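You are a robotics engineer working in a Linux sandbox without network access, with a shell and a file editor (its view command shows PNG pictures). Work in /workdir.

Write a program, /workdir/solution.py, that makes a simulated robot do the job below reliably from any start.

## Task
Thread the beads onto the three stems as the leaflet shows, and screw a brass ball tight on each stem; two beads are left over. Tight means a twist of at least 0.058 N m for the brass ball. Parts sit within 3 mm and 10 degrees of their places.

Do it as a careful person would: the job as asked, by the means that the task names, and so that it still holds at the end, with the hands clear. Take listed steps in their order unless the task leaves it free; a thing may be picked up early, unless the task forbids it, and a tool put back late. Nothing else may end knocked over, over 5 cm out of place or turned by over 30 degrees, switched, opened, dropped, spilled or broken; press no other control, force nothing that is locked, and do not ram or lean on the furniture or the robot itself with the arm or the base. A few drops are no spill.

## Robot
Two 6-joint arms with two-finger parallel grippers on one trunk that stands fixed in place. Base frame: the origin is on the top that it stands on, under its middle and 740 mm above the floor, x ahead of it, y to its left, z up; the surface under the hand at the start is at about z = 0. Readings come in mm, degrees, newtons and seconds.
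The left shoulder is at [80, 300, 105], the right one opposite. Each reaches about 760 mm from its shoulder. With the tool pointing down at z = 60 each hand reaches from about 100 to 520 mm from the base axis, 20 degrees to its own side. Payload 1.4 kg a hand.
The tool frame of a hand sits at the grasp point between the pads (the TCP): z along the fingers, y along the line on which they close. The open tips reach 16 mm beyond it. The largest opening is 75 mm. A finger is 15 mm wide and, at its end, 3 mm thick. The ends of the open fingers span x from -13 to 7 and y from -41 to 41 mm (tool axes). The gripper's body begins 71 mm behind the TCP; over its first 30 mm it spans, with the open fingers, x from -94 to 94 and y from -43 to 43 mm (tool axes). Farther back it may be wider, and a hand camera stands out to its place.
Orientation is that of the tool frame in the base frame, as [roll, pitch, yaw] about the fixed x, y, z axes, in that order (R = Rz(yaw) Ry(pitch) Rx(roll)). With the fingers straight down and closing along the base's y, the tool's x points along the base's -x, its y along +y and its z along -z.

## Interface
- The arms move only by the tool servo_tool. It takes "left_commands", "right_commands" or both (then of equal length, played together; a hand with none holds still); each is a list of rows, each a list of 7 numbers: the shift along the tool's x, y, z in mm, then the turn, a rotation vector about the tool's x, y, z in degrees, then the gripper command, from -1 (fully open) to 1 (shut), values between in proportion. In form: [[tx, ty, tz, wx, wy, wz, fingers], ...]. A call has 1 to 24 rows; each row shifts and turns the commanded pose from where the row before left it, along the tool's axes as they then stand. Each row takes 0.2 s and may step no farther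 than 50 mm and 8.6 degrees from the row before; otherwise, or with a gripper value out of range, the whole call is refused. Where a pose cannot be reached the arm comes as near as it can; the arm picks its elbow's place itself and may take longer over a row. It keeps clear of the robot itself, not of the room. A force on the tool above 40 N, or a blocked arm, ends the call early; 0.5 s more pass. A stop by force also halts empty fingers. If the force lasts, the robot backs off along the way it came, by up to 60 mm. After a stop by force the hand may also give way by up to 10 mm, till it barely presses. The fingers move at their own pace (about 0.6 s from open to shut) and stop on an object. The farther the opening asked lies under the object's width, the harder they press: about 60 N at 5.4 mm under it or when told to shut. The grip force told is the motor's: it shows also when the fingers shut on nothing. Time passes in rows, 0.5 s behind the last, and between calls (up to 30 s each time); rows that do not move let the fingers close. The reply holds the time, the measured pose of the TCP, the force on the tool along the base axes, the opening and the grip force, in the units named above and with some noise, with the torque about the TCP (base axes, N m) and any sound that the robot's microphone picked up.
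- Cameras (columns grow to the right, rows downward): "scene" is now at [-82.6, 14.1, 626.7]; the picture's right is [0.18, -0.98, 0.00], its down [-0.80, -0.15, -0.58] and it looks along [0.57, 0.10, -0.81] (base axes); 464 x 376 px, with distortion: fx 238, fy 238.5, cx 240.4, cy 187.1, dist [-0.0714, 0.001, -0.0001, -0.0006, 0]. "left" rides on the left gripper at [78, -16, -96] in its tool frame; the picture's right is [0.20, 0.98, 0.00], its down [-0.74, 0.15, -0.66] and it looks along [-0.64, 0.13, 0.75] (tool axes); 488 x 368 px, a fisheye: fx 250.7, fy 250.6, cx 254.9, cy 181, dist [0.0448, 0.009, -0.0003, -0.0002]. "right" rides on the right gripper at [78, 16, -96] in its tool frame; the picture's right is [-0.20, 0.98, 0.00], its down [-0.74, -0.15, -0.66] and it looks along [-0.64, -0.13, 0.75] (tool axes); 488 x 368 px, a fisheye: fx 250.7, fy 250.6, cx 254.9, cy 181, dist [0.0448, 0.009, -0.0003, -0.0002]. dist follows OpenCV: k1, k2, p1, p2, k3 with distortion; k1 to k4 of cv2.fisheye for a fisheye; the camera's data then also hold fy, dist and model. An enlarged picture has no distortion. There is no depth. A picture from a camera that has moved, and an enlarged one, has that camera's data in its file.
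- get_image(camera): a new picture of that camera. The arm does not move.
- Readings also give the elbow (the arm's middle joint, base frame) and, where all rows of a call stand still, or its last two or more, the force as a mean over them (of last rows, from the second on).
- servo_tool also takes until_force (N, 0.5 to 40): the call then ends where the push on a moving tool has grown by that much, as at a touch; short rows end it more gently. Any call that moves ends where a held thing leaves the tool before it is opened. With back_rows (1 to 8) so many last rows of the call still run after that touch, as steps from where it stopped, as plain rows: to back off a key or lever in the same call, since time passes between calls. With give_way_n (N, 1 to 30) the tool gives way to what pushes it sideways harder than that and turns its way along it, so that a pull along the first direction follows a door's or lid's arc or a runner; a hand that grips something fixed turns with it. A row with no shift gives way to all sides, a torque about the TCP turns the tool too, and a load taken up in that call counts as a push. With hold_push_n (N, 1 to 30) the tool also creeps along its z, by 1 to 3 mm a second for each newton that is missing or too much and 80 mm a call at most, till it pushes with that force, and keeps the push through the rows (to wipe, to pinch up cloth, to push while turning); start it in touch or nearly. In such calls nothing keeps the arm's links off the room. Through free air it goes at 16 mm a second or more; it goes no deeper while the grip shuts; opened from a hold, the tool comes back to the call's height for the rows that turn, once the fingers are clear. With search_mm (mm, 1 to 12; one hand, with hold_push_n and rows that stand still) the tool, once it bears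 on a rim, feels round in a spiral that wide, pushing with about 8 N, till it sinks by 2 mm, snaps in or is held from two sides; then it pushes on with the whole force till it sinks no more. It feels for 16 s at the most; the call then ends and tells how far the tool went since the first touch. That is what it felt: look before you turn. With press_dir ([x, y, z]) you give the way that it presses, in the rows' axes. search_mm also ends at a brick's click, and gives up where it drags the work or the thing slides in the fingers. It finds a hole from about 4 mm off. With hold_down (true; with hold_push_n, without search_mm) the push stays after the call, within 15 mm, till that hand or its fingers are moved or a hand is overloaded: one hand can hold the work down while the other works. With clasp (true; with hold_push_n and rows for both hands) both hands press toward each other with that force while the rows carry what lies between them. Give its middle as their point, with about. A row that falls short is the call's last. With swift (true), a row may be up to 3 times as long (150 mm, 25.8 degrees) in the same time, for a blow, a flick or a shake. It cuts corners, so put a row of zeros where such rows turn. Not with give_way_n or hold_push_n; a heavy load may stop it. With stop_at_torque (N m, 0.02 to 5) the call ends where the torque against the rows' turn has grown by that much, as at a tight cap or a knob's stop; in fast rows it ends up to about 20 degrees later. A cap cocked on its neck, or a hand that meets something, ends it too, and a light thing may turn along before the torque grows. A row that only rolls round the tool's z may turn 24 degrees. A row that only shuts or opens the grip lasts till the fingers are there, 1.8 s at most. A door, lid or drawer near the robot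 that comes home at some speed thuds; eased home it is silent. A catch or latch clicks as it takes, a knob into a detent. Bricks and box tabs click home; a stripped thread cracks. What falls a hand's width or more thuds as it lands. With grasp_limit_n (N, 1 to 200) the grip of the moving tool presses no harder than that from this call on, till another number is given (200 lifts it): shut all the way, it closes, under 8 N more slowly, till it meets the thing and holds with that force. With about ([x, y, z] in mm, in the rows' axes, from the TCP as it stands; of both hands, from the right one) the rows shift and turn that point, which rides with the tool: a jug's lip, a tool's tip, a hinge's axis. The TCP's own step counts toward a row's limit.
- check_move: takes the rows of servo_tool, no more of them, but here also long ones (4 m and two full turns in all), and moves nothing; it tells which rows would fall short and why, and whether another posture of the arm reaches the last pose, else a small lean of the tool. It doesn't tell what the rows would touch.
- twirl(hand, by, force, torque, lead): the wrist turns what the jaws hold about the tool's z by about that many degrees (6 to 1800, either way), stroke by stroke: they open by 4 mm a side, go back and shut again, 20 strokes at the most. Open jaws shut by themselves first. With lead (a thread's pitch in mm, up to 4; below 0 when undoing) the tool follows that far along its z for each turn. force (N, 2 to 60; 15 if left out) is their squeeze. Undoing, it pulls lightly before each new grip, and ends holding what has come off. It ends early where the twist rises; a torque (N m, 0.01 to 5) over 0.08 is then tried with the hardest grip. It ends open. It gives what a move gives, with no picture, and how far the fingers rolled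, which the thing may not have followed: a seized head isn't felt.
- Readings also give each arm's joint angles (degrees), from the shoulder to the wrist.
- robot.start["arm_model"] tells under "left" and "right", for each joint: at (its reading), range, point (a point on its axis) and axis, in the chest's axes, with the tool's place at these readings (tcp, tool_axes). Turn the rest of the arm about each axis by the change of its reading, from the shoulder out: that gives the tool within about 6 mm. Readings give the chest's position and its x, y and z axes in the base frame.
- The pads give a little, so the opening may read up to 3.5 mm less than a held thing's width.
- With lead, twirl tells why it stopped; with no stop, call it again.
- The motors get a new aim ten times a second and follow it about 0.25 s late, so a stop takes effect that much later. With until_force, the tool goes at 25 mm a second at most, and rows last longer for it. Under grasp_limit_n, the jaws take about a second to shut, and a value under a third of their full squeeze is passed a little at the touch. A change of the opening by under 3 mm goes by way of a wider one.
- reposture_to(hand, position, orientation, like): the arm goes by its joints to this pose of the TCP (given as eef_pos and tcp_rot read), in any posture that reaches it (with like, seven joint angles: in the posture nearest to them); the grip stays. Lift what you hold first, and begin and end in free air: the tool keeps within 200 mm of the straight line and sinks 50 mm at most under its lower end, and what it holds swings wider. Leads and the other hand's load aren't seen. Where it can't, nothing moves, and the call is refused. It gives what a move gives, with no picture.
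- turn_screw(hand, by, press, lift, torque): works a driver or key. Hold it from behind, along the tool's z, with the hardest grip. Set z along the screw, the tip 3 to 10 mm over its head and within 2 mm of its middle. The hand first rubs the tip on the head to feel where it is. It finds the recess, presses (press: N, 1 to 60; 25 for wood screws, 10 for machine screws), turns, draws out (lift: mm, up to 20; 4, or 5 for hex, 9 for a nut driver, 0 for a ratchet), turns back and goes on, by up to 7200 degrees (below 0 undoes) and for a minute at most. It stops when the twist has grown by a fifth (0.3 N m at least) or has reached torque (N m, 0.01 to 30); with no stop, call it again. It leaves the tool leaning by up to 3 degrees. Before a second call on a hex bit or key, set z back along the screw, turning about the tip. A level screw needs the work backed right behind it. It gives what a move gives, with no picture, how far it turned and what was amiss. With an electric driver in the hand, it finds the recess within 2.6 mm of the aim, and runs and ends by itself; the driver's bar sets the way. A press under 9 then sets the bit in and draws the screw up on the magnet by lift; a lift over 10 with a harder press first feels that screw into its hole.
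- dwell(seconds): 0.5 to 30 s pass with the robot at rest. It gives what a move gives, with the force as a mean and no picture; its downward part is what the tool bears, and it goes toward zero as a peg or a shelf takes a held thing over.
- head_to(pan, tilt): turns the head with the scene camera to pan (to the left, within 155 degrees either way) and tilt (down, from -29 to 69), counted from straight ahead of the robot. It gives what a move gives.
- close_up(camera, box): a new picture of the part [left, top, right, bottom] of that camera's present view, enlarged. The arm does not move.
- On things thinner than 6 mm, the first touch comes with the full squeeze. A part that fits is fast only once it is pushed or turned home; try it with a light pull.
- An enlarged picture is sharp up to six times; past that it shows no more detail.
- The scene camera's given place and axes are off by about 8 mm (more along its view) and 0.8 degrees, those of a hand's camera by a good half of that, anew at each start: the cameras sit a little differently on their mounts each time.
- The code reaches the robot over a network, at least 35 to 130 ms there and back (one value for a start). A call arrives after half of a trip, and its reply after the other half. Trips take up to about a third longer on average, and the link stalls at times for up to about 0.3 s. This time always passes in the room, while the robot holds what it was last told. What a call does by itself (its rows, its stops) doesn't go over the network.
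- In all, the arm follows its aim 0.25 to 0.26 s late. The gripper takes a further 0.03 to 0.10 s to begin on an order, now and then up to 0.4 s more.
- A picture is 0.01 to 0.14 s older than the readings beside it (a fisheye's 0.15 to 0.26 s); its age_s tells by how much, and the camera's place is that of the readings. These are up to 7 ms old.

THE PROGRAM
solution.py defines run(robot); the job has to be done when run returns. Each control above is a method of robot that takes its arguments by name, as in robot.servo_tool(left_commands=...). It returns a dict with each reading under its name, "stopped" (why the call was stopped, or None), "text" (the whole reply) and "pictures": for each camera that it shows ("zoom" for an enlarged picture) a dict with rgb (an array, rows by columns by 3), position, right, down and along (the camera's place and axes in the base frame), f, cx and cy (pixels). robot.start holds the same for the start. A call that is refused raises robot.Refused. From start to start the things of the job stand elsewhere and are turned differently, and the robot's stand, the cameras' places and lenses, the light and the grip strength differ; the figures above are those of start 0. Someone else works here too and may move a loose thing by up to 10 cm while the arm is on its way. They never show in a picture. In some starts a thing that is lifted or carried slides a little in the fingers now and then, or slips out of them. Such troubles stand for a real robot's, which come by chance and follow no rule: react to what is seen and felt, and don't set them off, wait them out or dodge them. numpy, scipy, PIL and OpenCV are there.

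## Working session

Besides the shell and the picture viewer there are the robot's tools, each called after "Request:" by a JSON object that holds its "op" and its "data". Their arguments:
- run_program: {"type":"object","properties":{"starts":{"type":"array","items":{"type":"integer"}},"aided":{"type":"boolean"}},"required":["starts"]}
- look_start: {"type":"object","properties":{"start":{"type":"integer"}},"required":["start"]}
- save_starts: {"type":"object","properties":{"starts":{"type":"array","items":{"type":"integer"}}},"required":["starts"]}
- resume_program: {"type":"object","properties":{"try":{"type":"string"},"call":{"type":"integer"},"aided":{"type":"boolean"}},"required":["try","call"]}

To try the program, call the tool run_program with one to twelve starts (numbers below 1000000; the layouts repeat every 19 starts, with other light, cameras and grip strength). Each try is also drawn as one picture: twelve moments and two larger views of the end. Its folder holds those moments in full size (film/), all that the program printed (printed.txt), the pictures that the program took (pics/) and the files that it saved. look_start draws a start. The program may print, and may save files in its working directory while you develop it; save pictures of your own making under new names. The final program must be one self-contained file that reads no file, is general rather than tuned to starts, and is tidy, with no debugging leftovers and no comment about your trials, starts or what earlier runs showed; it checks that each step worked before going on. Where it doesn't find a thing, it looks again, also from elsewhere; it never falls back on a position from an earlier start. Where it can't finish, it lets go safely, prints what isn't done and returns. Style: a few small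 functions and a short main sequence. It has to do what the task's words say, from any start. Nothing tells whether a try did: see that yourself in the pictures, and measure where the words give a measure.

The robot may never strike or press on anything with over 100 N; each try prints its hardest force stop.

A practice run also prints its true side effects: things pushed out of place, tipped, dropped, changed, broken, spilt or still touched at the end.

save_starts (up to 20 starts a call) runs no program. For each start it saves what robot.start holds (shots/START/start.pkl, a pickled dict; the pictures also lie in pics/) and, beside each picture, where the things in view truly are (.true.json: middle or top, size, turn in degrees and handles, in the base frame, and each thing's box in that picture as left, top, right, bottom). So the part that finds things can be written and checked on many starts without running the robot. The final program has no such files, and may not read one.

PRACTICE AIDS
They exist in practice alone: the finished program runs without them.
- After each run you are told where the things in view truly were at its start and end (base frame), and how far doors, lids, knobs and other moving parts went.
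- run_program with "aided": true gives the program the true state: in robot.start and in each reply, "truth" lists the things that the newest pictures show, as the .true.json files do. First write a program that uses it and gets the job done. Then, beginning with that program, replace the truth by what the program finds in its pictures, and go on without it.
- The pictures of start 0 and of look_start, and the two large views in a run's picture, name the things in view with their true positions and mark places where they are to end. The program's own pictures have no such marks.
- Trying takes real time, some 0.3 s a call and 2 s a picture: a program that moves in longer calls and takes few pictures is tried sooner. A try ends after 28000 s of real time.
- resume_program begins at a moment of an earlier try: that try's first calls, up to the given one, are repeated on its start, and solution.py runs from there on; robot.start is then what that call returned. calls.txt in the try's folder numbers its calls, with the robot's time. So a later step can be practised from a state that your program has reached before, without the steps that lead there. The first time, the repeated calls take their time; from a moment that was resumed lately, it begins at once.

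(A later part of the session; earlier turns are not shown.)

```bash
cd /workdir && ls && wc -l src/*.py && cat src/a_*.py src/b_*.py src/c_*.py
```

```text
balls.pkl
base.py
basefits.pkl
basefits2.pkl
bound.pkl
build.py
cl.py
col.pkl
data.py
dev
devlog.py
ed.py
ev.py
ev_hand.pkl
ev_hand0.pkl
ev_look.pkl
ev_look0.pkl
ev_stem.py
ev_sur.py
f.sh
first.pkl
fitbase0.py
fitbase1.py
fitbase2.py
fits
fric.pkl
keep.sh
kin.py
kinfit.py
lay.py
layouts.pkl
lg.sh
load.py
mkresume.py
mont.py
pics
rp.py
runs
sb.py
shots
solution.py
src
src_bak1
src_bak2
src_bak3
src_bak4
start0
survey.pkl
t_69.py
t_a.py
t_b.py
t_balls.py
t_behind.py
t_big.py
t_cal.py
t_col.py
t_col2.py
t_col3.py
t_dbg.py
t_drift.py
t_finger.py
t_fitcol.py
t_fitcol2.py
t_foot.py
t_fric.py
t_fric2.py
t_fric3.py
t_hover.py
t_hue.py
t_hue2.py
t_ik.py
t_joint.py
t_looks.py
t_mask.py
t_moves.py
t_near.py
t_noise.py
t_p2.py
t_p3.py
t_plan.py
t_probe.py
t_prof.py
t_rec.py
t_resur.py
t_seq.py
t_stat.py
t_stroke.py
t_sur.py
t_tip.py
t_vert.py
t_view.py
t_why.py
t_x.py
t_zerr.py
tip.npy
v
   74 src/a_geom.py
  133 src/b_track.py
  180 src/c_arm.py
   78 src/d_see.py
  208 src/e_things.py
  179 src/f_survey.py
  215 src/g_plan.py
  121 src/h_move.py
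  134 src/i_look.py
  266 src/j_job.py
 1588 total
import contextlib
import itertools
from collections import namedtuple

import cv2
import numpy as np
from numpy.linalg import inv, norm
from scipy.optimize import linear_sum_assignment
from scipy.spatial.distance import cdist
from scipy.spatial.transform import Rotation

X, Y, UP = np.eye(3)


# ---------------------------------------------------------------- geometry

def unit(v):
    return v / np.maximum(norm(v, axis=-1, keepdims=True), 1e-9)


def turn(degrees):
    """Rotation matrices of rotation vectors in degrees."""
    return Rotation.from_rotvec(np.array(degrees, float), degrees=True).as_matrix()


def rotvec(rotation):
    return Rotation.from_matrix(rotation.reshape(-1, 3, 3)).as_rotvec(degrees=True).reshape(rotation.shape[:-1])


def frame(position=(0, 0, 0), rotation=np.eye(3)):
    pose = np.zeros(np.broadcast_shapes(np.shape(position)[:-1], rotation.shape[:-2]) + (4, 4))
    pose[..., :3, :3], pose[..., :3, 3], pose[..., 3, 3] = rotation, position, 1
    return pose


def apply(pose, points):
    return np.asarray(points) @ np.swapaxes(pose[..., :3, :3], -1, -2) + (pose[:3, 3] if pose.ndim == 2 else pose[..., None, :3, 3])


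def shifted(pose, by):
    return frame(by) @ pose


def angle(a, b):
    return np.degrees(np.arccos(np.clip((unit(a) * unit(b)).sum(-1), -1, 1)))


def swing(a, b):
    """The shortest rotation that takes direction a to direction b."""
    return turn(unit(np.cross(a, b) + 1e-8 * X) * angle(a, b)[..., None])


def lathe(profile, n=48):
    """Points of a solid of revolution about z; profile holds (radius, z) pairs."""
    a = np.linspace(0, 2 * np.pi, n, endpoint=False)
    return np.vstack([np.c_[r * np.cos(a), r * np.sin(a), np.full(n, z)] for r, z in profile])


def arc(radius, height, start=-90, stop=90, n=25, centre=(0, 0)):
    a = np.radians(np.linspace(start, stop, n))
    return np.c_[radius * np.cos(a), height * np.sin(a)] + centre


def grid(*values):
    return np.array(list(itertools.product(*values)), float)


def rounded(corners, radius):
    return (np.asarray(corners, float)[:, None] + lathe(arc(radius, radius, n=7), 12)).reshape(-1, 3)


def jacobian(function, x, step=1e-3):
    y = function(x)
    return np.column_stack([(function(x + step * e) - y) / step for e in np.eye(len(x))])


# ---------------------------------------------------------------- pictures

def camera_pose(picture):
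    axes = np.column_stack([picture["right"], picture["down"], picture["along"]])
    return frame(picture["position"], Rotation.from_matrix(axes).as_matrix())


def project(picture, points):
    """Pixels of points that are given in the camera's frame."""
    x, y, z = np.moveaxis(np.asarray(points, float), -1, 0)
    side = np.maximum(np.hypot(x, y), 1e-9)
    if picture.get("model") == "fisheye":
        a = np.arctan2(side, z)
        scale = a * np.polyval([*picture["dist"][::-1], 1], a * a) / side
    else:
        z = np.maximum(z, 1)
        k1, k2 = picture.get("dist", (0, 0))[:2]
        scale = np.polyval([k2, k1, 1], np.minimum(side / z, 1.6) ** 2) / z
    return np.stack([picture["cx"] + picture["f"] * x * scale,
                     picture["cy"] + picture.get("fy", picture["f"]) * y * scale], -1)


def sample(image, pixels):
    pixels = pixels.astype(np.float32)
    return cv2.remap(image, pixels[..., 0], pixels[..., 1], cv2.INTER_LINEAR, borderMode=cv2.BORDER_REPLICATE)


def log_colours(picture, blur=0.8):
    return cv2.GaussianBlur(np.log(picture["rgb"].astype(np.float32) + 12), (0, 0), blur)


def cover(picture, solids):
    """Mask of the pixels that these convex solids (points in the camera's frame) take up."""
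    mask = np.zeros(picture["rgb"].shape[:2], np.uint8)
    for points in solids:
        cv2.fillConvexPoly(mask, cv2.convexHull(np.clip(project(picture, points), -9000, 9000).astype(np.int32)), 1)
    return mask


def outline(picture, points, pose, hidden, spacing):
    """Visible samples along a convex solid's silhouette: their places on it, pixels and outward normals."""
    pixels = project(picture, apply(pose, points))
    a = cv2.convexHull(pixels.astype(np.float32), returnPoints=False).ravel()
    b = np.roll(a, -1)
    sides = pixels[b] - pixels[a]
    lengths = np.linalg.norm(sides, axis=1)
    ends = np.cumsum(lengths)
    at = np.arange(spacing / 2, ends[-1], max(spacing, ends[-1] / 400))
    k = np.searchsorted(ends, at)
    places = points[b[k]] + ((ends[k] - at) / lengths[k])[:, None] * (points[a[k]] - points[b[k]])
    pixels = project(picture, apply(pose, places))
    column, row = np.round(pixels).astype(int).T
    seen = (column > 2) & (row > 2) & (column < hidden.shape[1] - 3) & (row < hidden.shape[0] - 3)
    seen[seen] = hidden[row[seen], column[seen]] == 0
    return places[seen], pixels[seen], unit(sides[k] @ [[0, -1], [1, 0]])[seen]


def edge_strength(image, pixels, normals, offsets, step):
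    """How clear an edge lies at these offsets along the normals; step(inside, outside) rates two colours."""
    def colours(shift):
        line = pixels[:, None] + normals[:, None] * (offsets + shift)[:, None]
        along = (normals @ [[0, 1], [-1, 0]])[:, None]
        return sum(sample(image, line + s * along) for s in (-2, 0, 2)) / 3
    return step(colours(-0.75), colours(0.75))


def darker(inside, outside):
    return np.maximum((outside - inside).mean(-1), 0)


def differs(inside, outside):
    return np.linalg.norm(outside - inside, axis=-1) * 0.6


def best_guess(strength, offsets, slopes, spread):
    """Annealed random search for the change of state that lays most samples on edges."""
    rng = np.random.default_rng(0)
    mean, rows = np.zeros(len(spread)), np.arange(len(strength))
    for _ in range(8):
        guesses = rng.multivariate_normal(mean, spread, 500, method="eigh")
        moves = guesses @ slopes.T
        width = max(0.25 * np.median(moves.std(0)) / (offsets[1] - offsets[0]), 0.5)
        soft = cv2.GaussianBlur(strength, (0, 1), width)
        scores = soft[rows, np.clip(np.searchsorted(offsets, moves), 0, len(offsets) - 1)].sum(1)
        best = guesses[np.argsort(-scores)[:40]]
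        mean, spread = best.mean(0), 0.8 * np.cov(best.T) + 0.2 * spread
    return mean


def track(picture, solids, place, state, spread, reaches, spacing=5):
    """Fit a state so that the silhouettes of solids lie on the picture's edges.

    solids holds (points, step) pairs; place(state, masks) gives their poses in the camera's frame and,
    with masks, also what hides each. state and spread are the prior's mean and covariance.
    Returns the new state, its covariance and, for each solid, the share of its outline that was found.
    """
    image, start, stiffness = log_colours(picture), state, np.linalg.inv(spread)
    for reach in reaches:
        poses, masks = place(state, True)
        lines = [outline(picture, s[0], p, m, spacing) for s, p, m in zip(solids, poses, masks)]
        owner = np.concatenate([np.full(len(line[0]), i) for i, line in enumerate(lines)])
        if len(owner) < 10:
            return start, spread, np.zeros(len(solids))
        pixels, normals = (np.vstack([line[k] for line in lines]) for k in (1, 2))
        offsets = np.arange(-reach, reach + 0.01, 0.25 if reach < 10 else 0.5)
        strength = np.vstack([edge_strength(image, *line[1:], offsets, s[1]) for s, line in zip(solids, lines) if len(line[0])])

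        def moves(x):
            now = np.vstack([project(picture, apply(p, line[0])) for p, line in zip(place(x, False), lines)])
            return ((now - pixels) * normals).sum(1)
        slopes = jacobian(moves, state)
        if reach > 4:
            limit = np.linalg.inv(stiffness + slopes.T @ slopes / len(slopes) * (3 / reach) ** 2)
            state = state + best_guess(np.float32(strength / (strength + 0.08)), offsets, slopes, limit)
            continue
        peak = np.clip(strength.argmax(1), 1, len(offsets) - 2)
        before, top, after = (strength[np.arange(len(peak)), peak + k] for k in (-1, 0, 1))
        found = offsets[peak] + 0.125 * np.clip((after - before) / np.maximum(2 * top - before - after, 1e-6), -1, 1)
        trust = (top >= np.maximum(before, after)) * np.minimum(top / 0.06, 1) ** 2
        change = np.zeros(len(state))
        for _ in range(6):
            misfit = found - slopes @ change
            weights = trust / (1 + (misfit / (0.25 * reach)) ** 2)
            information = stiffness + slopes.T * weights @ slopes
            change = np.linalg.solve(information, slopes.T @ (weights * found) - stiffness @ (state - start))
        state = state + change
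    good = (np.abs(misfit) < 1.2) * (trust > 0.1)
    if DEBUG is not None: DEBUG[:] = [pixels + normals * (slopes @ change)[:, None], good]  #DEV
    return state, np.linalg.inv(information), np.array([good[owner == i].mean() if (owner == i).sum() > 20 else np.nan for i in range(len(solids))])
DEBUG = []  #DEV



# ---------------------------------------------------------------- arms

BAND = np.array([0.36, 0, 0.96, 0.85, 0.68, 0.67])  # degrees by which friction makes each joint trail its aim
BAND_BY_REACH, SAG_BY_REACH = np.array([[0, 1.02, 0, 0, 0, 0], [0, 0.14, 0.18, 0, 0, 0]]) / 300  # the same for each mm of reach
JOINTS = [0, 1, 3, 4, 5, 6]
LEAST_BEND = 25  # degrees; with a straighter elbow the robot falls short and misjudges forces
OFFSETS, PLAY, FOOT, MOUNT_SHIFT, MOUNT_TURN = slice(0, 6), slice(6, 12), slice(12, 15), slice(15, 18), slice(18, 21)
ERROR_SIGMAS = np.r_[[2.0] * 6, [0.15] * 6, 8, 8, 1.5, [4.0] * 3, [0.5] * 3]
ERROR_DRIFT = np.r_[0.05, [0] * 11, 0.3, 0.3, [0] * 7]  # from one look at the base to the next


def leaning(yaw, lean):
    """Tool orientations whose fingers lean from straight down toward the heading yaw, the camera beneath them."""
    return turn(np.multiply.outer(yaw, UP)) @ turn(np.multiply.outer(180 - np.asarray(lean), Y))


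class Arm:
    """One arm: its kinematics, the errors of its readings as learnt from its camera, and its moves."""

    def __init__(self, robot, side):
        self.robot, self.side = robot, side
        model, chest = robot.start["arm_model"][side], np.array(robot.start["chest position"])
        self.zero, self.limits, axes, points = (np.array(model[k], float)[JOINTS] for k in ("at", "range", "axis", "point"))
        self.axes, self.points = unit(axes), points + chest
        self.limits[2, 0] = LEAST_BEND
        self.twists = np.zeros((6, 4, 4))
        self.twists[:, :3, :3] = np.cross(np.eye(3), self.axes[:, None])
        self.twists[:, :3, 3] = np.cross(self.points, self.axes)
        self.tool_at_zero = frame(model["tcp"] + chest, turn(rotvec(np.transpose(model["tool_axes"]))))
        self.read(robot.start)
        self.aim, self.grip, self.held = self.q, -1.0, None
        self.shunned = []  # tool poses that led to a setback
        self.lens = robot.start["pictures"][side]
        self.nominal_mount = inv(self.forward(self.q)) @ camera_pose(self.lens)
        self.errors, self.spread = np.zeros(len(ERROR_SIGMAS)), np.diag(ERROR_SIGMAS ** 2)

    def links(self, q):
        a = np.radians(q - self.zero)[..., None, None]
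        steps = np.eye(4) + np.sin(a) * self.twists + (1 - np.cos(a)) * (self.twists @ self.twists)
        return np.stack(list(itertools.accumulate(np.moveaxis(steps, -3, 0), np.matmul)), -3)

    def forward(self, q):
        return self.links(q)[..., -1, :, :] @ self.tool_at_zero

    def slopes(self, q):
        """The tool's shift in mm and turn in degrees for one degree of each joint."""
        links = self.links(q)
        axes = (links[..., :3, :3] @ self.axes[:, :, None])[..., 0]
        points = (links[..., :3, :3] @ self.points[:, :, None])[..., 0] + links[..., :3, 3]
        arms = (links[..., -1:, :, :] @ self.tool_at_zero)[..., :3, 3] - points
        return np.swapaxes(np.concatenate([np.radians(np.cross(axes, arms)), axes], -1), -1, -2)

    def inverse(self, poses, q, rounds=20):
        """Joints near q for tool poses, and whether they reach them."""
        weights = np.r_[1, 1, 1, 3, 3, 3]
        for _ in range(rounds):
            now, slopes = self.forward(q), self.slopes(q) * weights[:, None]
            miss = weights * np.concatenate([(poses - now)[..., :3, 3], rotvec((poses @ inv(now))[..., :3, :3])], -1)
            across = np.swapaxes(slopes, -1, -2)
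            step = np.linalg.solve(across @ slopes + 0.01 * np.eye(6), across @ miss[..., None])[..., 0]
            q = q + step / np.maximum(np.abs(step).max(-1, keepdims=True) / 25, 1)
            if np.abs(miss).max() < 0.01:
                break
        return q, np.abs(miss).max(-1) < 0.1

    def tool(self, q=None, errors=None):
        """Where the tool truly is, as far as the errors are known."""
        q, errors = self.q if q is None else q, self.errors if errors is None else errors
        return shifted(self.forward(q + errors[OFFSETS] + errors[PLAY]), errors[FOOT])

    def mount(self, errors=None):
        errors = self.errors if errors is None else errors
        return self.nominal_mount @ frame(errors[MOUNT_SHIFT], turn(errors[MOUNT_TURN]))

    def camera(self, errors=None):
        return self.tool(errors=errors) @ self.mount(errors)

    def joints_for(self, poses, near=None):
        """Joint readings at which the tool truly has these poses, and their margin to the joints' limits."""
        offsets = self.errors[OFFSETS] + self.errors[PLAY]
        if near is None:
            way = poses[..., :3, 3] - 100 * poses[..., :3, 2] - self.points[0]
            near = np.array([0, 25, 75, 50, 90, 0]) + np.multiply.outer(np.degrees(np.arctan2(way[..., 1], way[..., 0])) * self.axes[0, 2], np.eye(6)[0])
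        q, reached = self.inverse(shifted(poses, -self.errors[FOOT]), near + offsets)
        q = q - offsets
        return q, np.where(reached, np.minimum(q - self.limits[:, 0], self.limits[:, 1] - q).min(-1), -99)

    def limbs(self):
        """Convex solids around the upper arm, the forearm and the hand."""
        joints = [apply(link, point) for link, point in zip(self.links(self.q), self.points)] + [self.tool()[:3, 3]]
        return [rounded(joints[first:last], radius) for first, last, radius in ((0, 2, 50), (1, 3, 50), (2, 4, 55), (3, 7, 75))]

    def read(self, reply):
        q = np.array(reply[self.side + "_joint angles"])[JOINTS]
        self.q = q + np.linalg.pinv(self.slopes(q)[:3]) @ (reply[self.side + "_eef_pos"] - self.forward(q)[:3, 3])
        self.width, self.force = reply[self.side + "_width"], np.array(reply[self.side + "_ft_force"])
        self.reply = reply  #DEV

    def rows(self, aims):
        """Rows through these joint aims, rounded as the robot takes them, and the commanded pose in which they end."""
        pose, rows = self.forward(self.aim), []
        for goal in self.forward(np.array(aims)):
            step = inv(pose) @ goal
            rows.append([*step[:3, 3].round(1), *rotvec(step[:3, :3]).round(2), self.grip])
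            pose = pose @ frame(rows[-1][:3], turn(rows[-1][3:6]))
        return np.array(rows), pose

    def can_follow(self, waypoints):
        """Whether the robot can go through these joint waypoints without meeting itself."""
        aims = np.linspace([self.aim, *waypoints[:-1]], waypoints, 24 // len(waypoints) + 1, axis=1)[:, 1:].reshape(-1, 6)
        text = self.robot.check_move(**{self.side + "_commands": self.rows(aims)[0].tolist()})["text"]
        if "every row" not in text: print("   check_move", text[:200])  #DEV
        return "fall short" not in text

    def shuns(self, tool):
        steps = inv(tool) @ np.reshape(self.shunned, (-1, 4, 4))
        return bool(self.shunned) and ((norm(steps[:, :3, 3], axis=1) < 15) & (norm(rotvec(steps[:, :3, :3]), axis=1) < 13)).any()

    def aim_here(self):
        """Make the robot's commanded pose the present one."""
        pose, like = self.forward(self.q), np.insert(self.q, 2, 0).tolist()
        orientation = Rotation.from_matrix(pose[:3, :3]).as_euler("xyz", degrees=True).tolist()
        with contextlib.suppress(self.robot.Refused):
            reply = self.robot.reposture_to(hand=self.side, position=pose[:3, 3].tolist(), orientation=orientation, like=like)
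            self.aim = self.q
            self.read(reply)

    def send(self, aims, **options):
        """Play one row for each set of joint aims; returns why the robot stopped early, if it did."""
        rows, end = self.rows(aims)
        for first in range(0, len(rows), 24):
            reply = self.robot.servo_tool(**{self.side + "_commands": rows[first:first + 24].tolist()}, **options)
            self.read(reply)
            if reply["stopped"]:
                print("   stopped:", reply["stopped"])  #DEV
                self.aim = self.q
                self.aim_here()
                return reply["stopped"]
        self.aim = self.inverse(end, aims[-1])[0]

    def reach(self, tools):
        return norm((tools @ [0, 0, -100, 1])[..., :2] - self.points[0, :2], axis=-1)

    def outward(self, tools):
        return unit(((tools @ [0, 0, -100, 1])[..., :3] - self.points[0]) * [1, 1, 0])

    def lead(self, q, way):
        """How far the aims must lie ahead of the joints at q to move them this way (from -1 to 1)."""
        reach = self.reach(self.forward(q))
        return (BAND + reach * BAND_BY_REACH) * way - reach * SAG_BY_REACH

    def creep(self, step):
        """A small step of the joints; a joint that already pulls that way keeps its lead, which is just enough."""
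        lag, lead = self.aim - self.q, self.lead(self.q, np.sign(step))
        lead = np.where(lag * np.sign(step) > 0.7 * np.abs(lead), lag, 0.85 * lead)
        return self.send(self.within_steps([np.where(np.abs(step) > 0.05, self.q + step + lead, self.aim)] * 4))

    def follow(self, waypoints, pace=40, rest=1, **options):
        """Go through joint waypoints at pace mm a row, each joint's aim leading by its friction band."""
        last, aims = self.q, []
        for goal in waypoints:
            fine = self.forward(np.linspace(last, goal, 21))
            steps = inv(fine[:-1]) @ fine[1:]
            rows = 20 * max(norm(steps[:, :3, 3], axis=1).max() / pace, norm(rotvec(steps[:, :3, :3]), axis=1).max() / 7)
            lead = self.lead(goal, np.clip((goal - last) * len(waypoints) / 0.2, -1, 1))
            aims += list(np.linspace(last, goal, int(rows) + 2)[1:] + lead)
            last = goal
        return self.send(self.within_steps(aims + aims[-1:] * rest), **options)

    def within_steps(self, aims):
        """The same aims, with one put between any two that lie too far apart for a row."""
        rows = self.rows(aims)[0]
        parts = np.maximum(norm(rows[:, :3], axis=1) / 48, norm(rows[:, 3:6], axis=1) / 8.3).astype(int) + 1
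        return [q for a, b, n in zip([self.aim, *aims], aims, parts) for q in np.linspace(a, b, n + 1)[1:]]

    def set_width(self, width, **options):
        self.grip = float(np.clip(1 - width / 37.5, -1, 1))
        return self.send([self.aim], **options)
```

```bash
cd /workdir && cat src/d_*.py src/e_*.py
```

```text
# ---------------------------------------------------------------- what the cameras look for

STEM_TIPS = np.array([[0, 56, 133.5], [0, 0, 146], [0, -56, 116.5]])  # left, middle, right; in the base's frame
BOARD_TOP, BASE_TOP = 12, 36
LEVELS = np.array([BASE_TOP, BOARD_TOP, 0])
SLAB = rounded(grid((-35.1, 35.1), (-87.6, 87.6), (BOARD_TOP + 2.4, BASE_TOP - 2.4)), 2.4)
RODS = [lathe([(1.9, BASE_TOP), (1.9, z - 1.5), (0.6, z)], 16) + [x, y, 0] for x, y, z in STEM_TIPS]


def fingertips(width):
    """The last 26 mm of both fingers, in the tool's frame."""
    corners = [(7, 0.2, 16), (7, 3.1, 16), (-4.2, 0.2, 16), (-4.2, 3.8, 16), (7, 0.2, 0), (-19.3, 0.2, 0),
               (7, 0.7, -10), (7, 7.8, -10), (-28.8, 0.7, -10), (-28.8, 8.5, -10)]
    return [(np.array(corners) + width / 2 * Y) * [1, side, 1] for side in (-1, 1)]


def finger_roots(width):
    corners = np.vstack([grid((9, -32), (-2, 9), [-7]), grid((9, -95), (-2, 30), [-70])])
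    return [(corners + width / 2 * Y) * [1, side, 1] for side in (-1, 1)]


def close_up(robot, camera, lens, points):
    """An enlarged picture of points that are given in the camera's frame."""
    pixels = project(lens, points)
    size = lens["rgb"].shape[1::-1]
    low, high = np.clip(pixels.min(0), 0, np.subtract(size, 30)), np.clip(pixels.max(0), 30, size)
    return robot.close_up(camera=camera, box=[int(v) for v in (*low, *high)])["pictures"]["zoom"]


def hand_picture(arm, points, margin):
    """An enlarged picture of points in the room."""
    return close_up(arm.robot, arm.side, arm.lens, apply(inv(arm.camera()), rounded(points, margin)))


def finger_mask(arm, picture, tips=True):
    solids = finger_roots(arm.width) + (fingertips(arm.width) if tips else [])
    return cv2.dilate(cover(picture, [apply(inv(arm.mount()), s) for s in solids]), np.ones((7, 7)))


def calibrate_mount(arm):
    """Learn how the hand's camera sits on the gripper from the fingertips' outlines."""
    picture = hand_picture(arm, apply(arm.tool(), grid([0], (-arm.width / 2, arm.width / 2), [8])), 14)

    def place(errors, masks):
        poses = [inv(arm.mount(errors))] * 2
        return (poses, [cover(picture, [apply(poses[0], s) for s in finger_roots(arm.width)])] * 2) if masks else poses
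    errors, spread, found = track(picture, [(s, darker) for s in fingertips(arm.width)], place, arm.errors, arm.spread, (70, 25, 8, 3, 2))
    show(picture, "mount", found, errors[15:])  #DEV
    if found.min() > 0.5:
        spread[MOUNT_SHIFT, MOUNT_SHIFT] += 0.4 ** 2 * np.eye(3)
        arm.errors, arm.spread = errors, spread
    return found.min() > 0.5


def calibrate_on_base(arm, base, reaches=(20, 8, 3, 2), hiding=()):
    """Learn the errors of the arm's readings from the outline of the base and its stems."""
    picture = hand_picture(arm, apply(base, np.vstack([SLAB[::84], STEM_TIPS])), 10 + reaches[0] / 2)
    hidden = finger_mask(arm, picture) | cover(picture, [apply(inv(arm.camera()), points) for points in hiding])
    errors, spread = arm.errors.copy(), arm.spread + np.diag(ERROR_DRIFT ** 2)
    errors[PLAY] = spread[PLAY] = spread[:, PLAY] = 0
    spread[PLAY, PLAY] = np.diag(ERROR_SIGMAS[PLAY] ** 2)

    def place(errors, masks):
        poses = [inv(arm.camera(errors)) @ base] * 4
        return (poses, [hidden] * 4) if masks else poses
    errors, spread, found = track(picture, [(SLAB, darker)] + [(rod, differs) for rod in RODS], place, errors, spread, reaches)
    show(picture, "base", found, arm.tool(errors=errors)[:3, 3] - arm.tool()[:3, 3])  #DEV
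    fits = found[0] > (0.45 if (found[1:] > 0.6).any() else 0.7) and not (found[1:] < 0.25).any()
    if fits:
        arm.errors, arm.spread = errors, spread
    return fits
SHOWN = []  #DEV
def show(picture, tag, *values):  #DEV
    import os; os.makedirs("fits", exist_ok=True); im = picture["rgb"][..., ::-1].copy()  #DEV
    for u, g in zip(*DEBUG): cv2.circle(im, tuple(np.round(u * 16).astype(int)), 12, (0, 255, 0) if g else (0, 0, 255), -1, cv2.LINE_AA, 4)  #DEV
    DEBUG.clear(); SHOWN.append(tag); cv2.imwrite(f"fits/{len(SHOWN):03d}_{tag.replace(' ', '_')}.jpg", im); print("   fit", len(SHOWN), tag, *values)  #DEV


# ---------------------------------------------------------------- beads and balls

def bulge(radius, height, face, n=11):
    """Profile of a bead whose side is an ellipse's arc that ends in two flat faces of radius face."""
    reach = np.degrees(np.arccos(face / radius))
    return arc(radius, height / 2 / np.sin(np.radians(reach)), -reach, reach, n)


FACES = {"disc": 8.9, "round": 5.75, "barrel": 6.2, "double-cone": 5.5}  # radii of the flat ends
SOLIDS = {  # convex solids about the point to grip, z along the hole
    "disc": [lathe(bulge(12.3, 10.9, FACES["disc"]))],
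    "round": [lathe(bulge(10.3, 17.4, FACES["round"], 15))],
    "barrel": [lathe(bulge(7.95, 24.9, FACES["barrel"], 7))],
    "double-cone": [lathe([(FACES["double-cone"], -9.4), (10.9, -2.6), (10.9, 2.6), (FACES["double-cone"], 9.4)])],
    "cube": [rounded(grid(*[(-6.7, 6.7)] * 3), 1.2)],
    "ball": [lathe(arc(8.9, 8.9, n=19)), lathe([(6.8, -15.9), (6.8, -8.8)])],
}
POINTS = {shape: np.vstack(solids) for shape, solids in SOLIDS.items()}
BOTTOM, TOP = ({shape: side * (side * points[:, 2]).max() for shape, points in POINTS.items()} for side in (-1, 1))
WIDTHS = {shape: 2 * points[:, 0].max() for shape, points in POINTS.items()}
THREADED = {"disc": 12, "round": 14, "barrel": 16, "double-cone": 14, "cube": 14, "ball": 4}  # mm of stem inside a part when it is let go
BALL = ("brass", "ball")
STACKS = [  # the leaflet's beads for the left, middle and right stem, from the bottom up
    [("orange", "disc"), ("teal", "round"), ("yellow", "barrel"), ("white", "round"), ("red", "double-cone")],
    [("blue", "barrel"), ("white", "cube"), ("red", "round"), ("teal", "barrel"), ("yellow", "double-cone")],
    [("teal", "disc"), ("blue", "cube"), ("yellow", "round"), ("white", "disc"), ("orange", "round")],
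]
KIT = sum(STACKS, []) + [BALL] * 3 + [("teal", "double-cone"), ("red", "barrel")]


def rings(shape):
    """The circles on a part's ends, each with the least cosine at which its end must face the eye for it to show."""
    top = -BOTTOM[shape]
    if shape == "ball":
        return [(lathe([(radius, -top)]), 0.2) for radius in (6.8, 2)]
    circles = ([(FACES[shape], top, 0.12)] if shape in FACES else []) + [(3.6, top, 0.15), (2.6, top - 1, 0.55)]
    return [(lathe([(radius, side * height)]), least) for side in (-1, 1) for radius, height, least in circles]


RINGS = {shape: rings(shape) for shape in SOLIDS}


def may_look(kind, colour):
    """Whether a part may show this colour; brass mirrors yellow or orange."""
    return kind[0] == colour or kind == BALL and colour in ("yellow", "orange")


class Thing:
    def __init__(self, kind, pose, score=0):
        self.kind, self.shape, self.pose, self.score = kind, kind[1], pose, score

    @property
    def centre(self):
        return self.pose[:3, 3]

    def extent(self, way):
        return (POINTS[self.shape] @ self.pose[:3, :3].T @ way).max()

    def span(self, way):
        """The opening at which fingers that close this way hold it."""
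        return TOP[self.shape] - BOTTOM[self.shape] if abs(self.pose[:3, 2] @ way) > 0.9 else WIDTHS[self.shape]

    def settle(self, levels):
        """Rest it on the nearest of these levels, and straighten it if it was seen nearly on end or on its side."""
        up = self.pose[2, :3]
        leanings = np.abs(up) if self.shape == "cube" else np.r_[norm(up[:2]), norm(up[:2]), abs(up[2]) + (self.shape == "ball")]
        self.pose = self.pose @ frame(rotation=swing(up * (leanings > 0.2), up))
        self.pose = shifted(self.pose, min(np.array(levels) + self.extent(-UP) - self.centre[2], key=abs) * UP)


def resting_turns(shape):
    """Orientations in which a thing may lie: the upright one first, and any first part of the rest evenly spread."""
    if shape == "cube":
        return np.array([turn(yaw * UP) @ turn(90 * side) for side in (0 * X, X, Y) for yaw in range(0, 90, 6)])
    height, around = (np.arange(400 if shape == "ball" else 900)[:, None] * [0.7548777, 0.5698403] % 1).T
    tilts = np.degrees(np.arccos(1 - height))
    if shape == "ball":  # on its collar, on its side, or with the collar raised
        tilts = np.maximum(np.degrees(np.arccos(0.5 - 1.5 * height)), 83) * (height > 0)
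    return turn(np.outer(360 * around, UP)) @ turn(np.outer(tilts, Y))


RESTING = {shape: resting_turns(shape) for shape in SOLIDS}


def in_line(eye, place, height):
    """The point at a height that is in line with a place as seen from eye."""
    return eye + (place - eye) * (height - eye[2]) / (place - eye)[..., 2:]


def resting_poses(shape, eye, place, level):
    """Poses in which a thing may rest on a level, in line with a place as seen from eye."""
    return frame(in_line(eye, place, level - (POINTS[shape] @ RESTING[shape][:, 2].T).min(0)[:, None]), RESTING[shape])


def colour_masks(picture, scale):
    """For each colour, the pixels that show it; scale is in pixels a mm."""
    red, green, blue = np.moveaxis(log_colours(picture, max(0.7, 0.2 * scale)), -1, 0)
    u, v = red - green, blue - green
    around = cv2.medianBlur(np.ascontiguousarray(picture["rgb"][..., 2]), min(int(55 * scale), 254) | 1)
    warm = u > 0.42 - 0.1 * np.minimum(v + 0.5, 0)
    return {"blue": v > 0.28, "teal": (u < -0.2) & (v <= 0.28), "red": warm & (v > -0.45 * u), "orange": warm & (v <= -0.45 * u),
            "yellow": ~warm & (v < -0.6), "white": (blue > np.log(around + 12.0) + 0.2) & (np.hypot(u, v + 0.05) < 0.27)}


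def patches(mask, scale):
    """Middles of the bead-sized patches in a mask; holes and highlights are filled, but a mere fringe is no patch."""
    filled = cv2.morphologyEx(np.uint8(mask), cv2.MORPH_CLOSE, np.ones((int(1.5 * scale) | 1,) * 2))
    cv2.drawContours(filled, cv2.findContours(filled, cv2.RETR_EXTERNAL, cv2.CHAIN_APPROX_NONE)[0], -1, 1, -1)
    depth = cv2.distanceTransform(np.pad(filled, 1), cv2.DIST_L2, 5)[1:-1, 1:-1]
    while depth.max() > 4 * scale:
        middle, radius = np.array(np.unravel_index(depth.argmax(), depth.shape)[::-1]), depth.max()
        cv2.circle(depth, middle, int(radius + 9 * scale), 0, -1)
        if mask[cv2.circle(np.zeros_like(filled), middle, int(0.8 * radius), 1, -1) > 0].mean() > 0.3:
            yield middle


def ray(picture, pixels):
    """Directions, in the camera's frame and of unit depth, of an enlarged picture's pixels."""
    pixels = np.asarray(pixels, float)
    return np.concatenate([(pixels - [picture["cx"], picture["cy"]]) / picture["f"], np.ones_like(pixels[..., :1])], -1)


def on_plane(picture, camera, pixels, height):
    return in_line(camera[:3, 3], apply(camera, ray(picture, pixels)), height)


def features(shape, pose):
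    """The outlines that a thing shows in this pose in the camera's frame, its silhouette first."""
    eye = inv(pose)[:3, 3]
    return SOLIDS[shape] + [ring for ring, least in RINGS[shape] if unit(eye - ring[0] * UP)[2] * np.sign(ring[0, 2]) > least]


def masks_for(picture, shape, pose, hidden, count):
    """What hides each outline; of the ball's sphere and collar, the nearer one also hides the other."""
    masks, far = [hidden] * count, int(count == 2)
    if shape == "ball":
        masks[far] = hidden | cover(picture, [apply(pose, SOLIDS[shape][1 - far])])
    return masks


def edge_maps(picture, blur):
    """For each of twelve directions, how well each pixel fits an edge across it: below 0 where there is none."""
    slopes = np.stack(np.gradient(log_colours(picture, blur), axis=(1, 0)), -1)
    strength = np.moveaxis(norm(slopes @ np.float32(arc(1, 1, 0, 165, 12).T), axis=2), -1, 0) * blur
    shading = np.array([cv2.GaussianBlur(s, (0, 0), 3 * blur) for s in strength])
    strength = np.maximum(strength - np.maximum(np.roll(strength, 6, axis=0), shading), 0)
    return 1.25 * strength / (strength + 0.025) - 0.35


def edge_samples(picture, hidden, shape, pose):
    """Directions, rows and columns in the edge maps along a thing's outlines; a line that two outlines share counts once."""
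    scale, outlines, kept = picture["f"] / pose[2, 3], features(shape, pose), np.empty((0, 4))
    for points, mask in zip(outlines, masks_for(picture, shape, pose, hidden, len(outlines))):
        line = np.hstack(outline(picture, points, pose, mask, scale / (1 + (np.ptp(points, axis=0).max() < 8)))[1:])
        kept = np.vstack([kept, line[(cdist(line[:, :2], kept[:, :2]) > 0.6 * scale).all(1)]])
    columns, rows = np.round(kept[:, :2]).astype(int).T
    return np.round(np.degrees(np.arctan2(kept[:, 3], kept[:, 2])) / 15).astype(int) % 12, rows, columns


def slide(picture, windows, hidden, shape, pose, spread):
    """Slide a thing's outlines over the edge maps as the spread of its place allows; returns the best score and pose."""
    slopes = picture["f"] / pose[2, 3] * np.c_[np.eye(2), -pose[:2, 3] / pose[2, 3]]
    steps = 2 * (np.indices(windows.shape[-2:]).reshape(2, -1)[::-1] - windows.shape[-1] // 2)
    pulls = inv(slopes @ spread[:3, :3] @ slopes.T) @ steps
    scores = windows[edge_samples(picture, hidden, shape, pose)].sum(0).ravel() - (steps * pulls).sum(0) / 2
    return scores.max(), shifted(pose, spread[:3, :3] @ slopes.T @ pulls[:, scores.argmax()])


def refine(picture, hidden, shape, pose, spread):
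    """Fit a thing's pose in the camera's frame to the picture's edges, which glossy rims shift alike over long stretches."""
    solids = [(points, differs) for points in features(shape, pose)]

    def place(state, masks):
        now = frame(pose[:3, 3] + state[:3], turn(state[3:]) @ pose[:3, :3])
        return ([now] * len(solids), masks_for(picture, shape, now, hidden, len(solids))) if masks else [now] * len(solids)
    return place(track(picture, solids, place, np.zeros(6), spread / 50, (4, 3, 2), 4)[0], False)[0]


def recognise(picture, camera, hidden, guesses, sigmas, faith, enough):
    """What the thing in a picture may be, likeliest first, each with a score of about the mm of outline found.

    guesses holds for each kind the poses that it may roughly have; all are tried only if the first ones don't score enough.
    The very first has the expected tilt, which adds faith to the score.
    sigmas tells how far the thing may lie from the best of them, in mm along and in degrees about each axis.
    """
    axes = np.kron(np.eye(2), camera[:3, :3].T)
    spread = axes * np.square(sigmas) @ axes.T
    scale = picture["f"] / (inv(camera) @ next(iter(guesses.values()))[0])[2, 3]
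    reach, maps = 2 * int(3.5 * scale), edge_maps(picture, max(0.7, 0.2 * scale))
    windows = np.pad(maps, [(0, 0), (reach, reach), (reach, reach)])
    windows = np.lib.stride_tricks.sliding_window_view(windows, (2 * reach + 1,) * 2, axis=(1, 2))[..., ::2, ::2]

    def best_fit(kind, poses):
        shape = kind[1]
        tried = [slide(picture, windows, hidden, shape, pose, spread) for pose in poses]
        starts = [(tried[0][1], 0.003), (tried[0][1], 1)] + [(pose, 1) for _, pose in sorted(tried[1:], key=lambda t: -t[0])[:5]]
        fits = np.array([refine(picture, hidden, shape, slide(picture, windows, hidden, shape, pose, spread)[1], spread * np.repeat([1, ease], 3))
                         for pose, ease in starts])
        scores = [maps[edge_samples(picture, hidden, shape, pose)].sum() for pose in fits]
        scores += faith * np.exp(-100 * (1 - (fits[:, :3, 2] @ poses[0, :3, 2]) ** 2))
        return Thing(kind, camera @ fits[scores.argmax()], scores.max())
    for count in (150, None):
        things = sorted((best_fit(kind, inv(camera) @ poses[:count]) for kind, poses in guesses.items()), key=lambda thing: -thing.score)
        if things[0].score >= enough:
            break
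    return things
```

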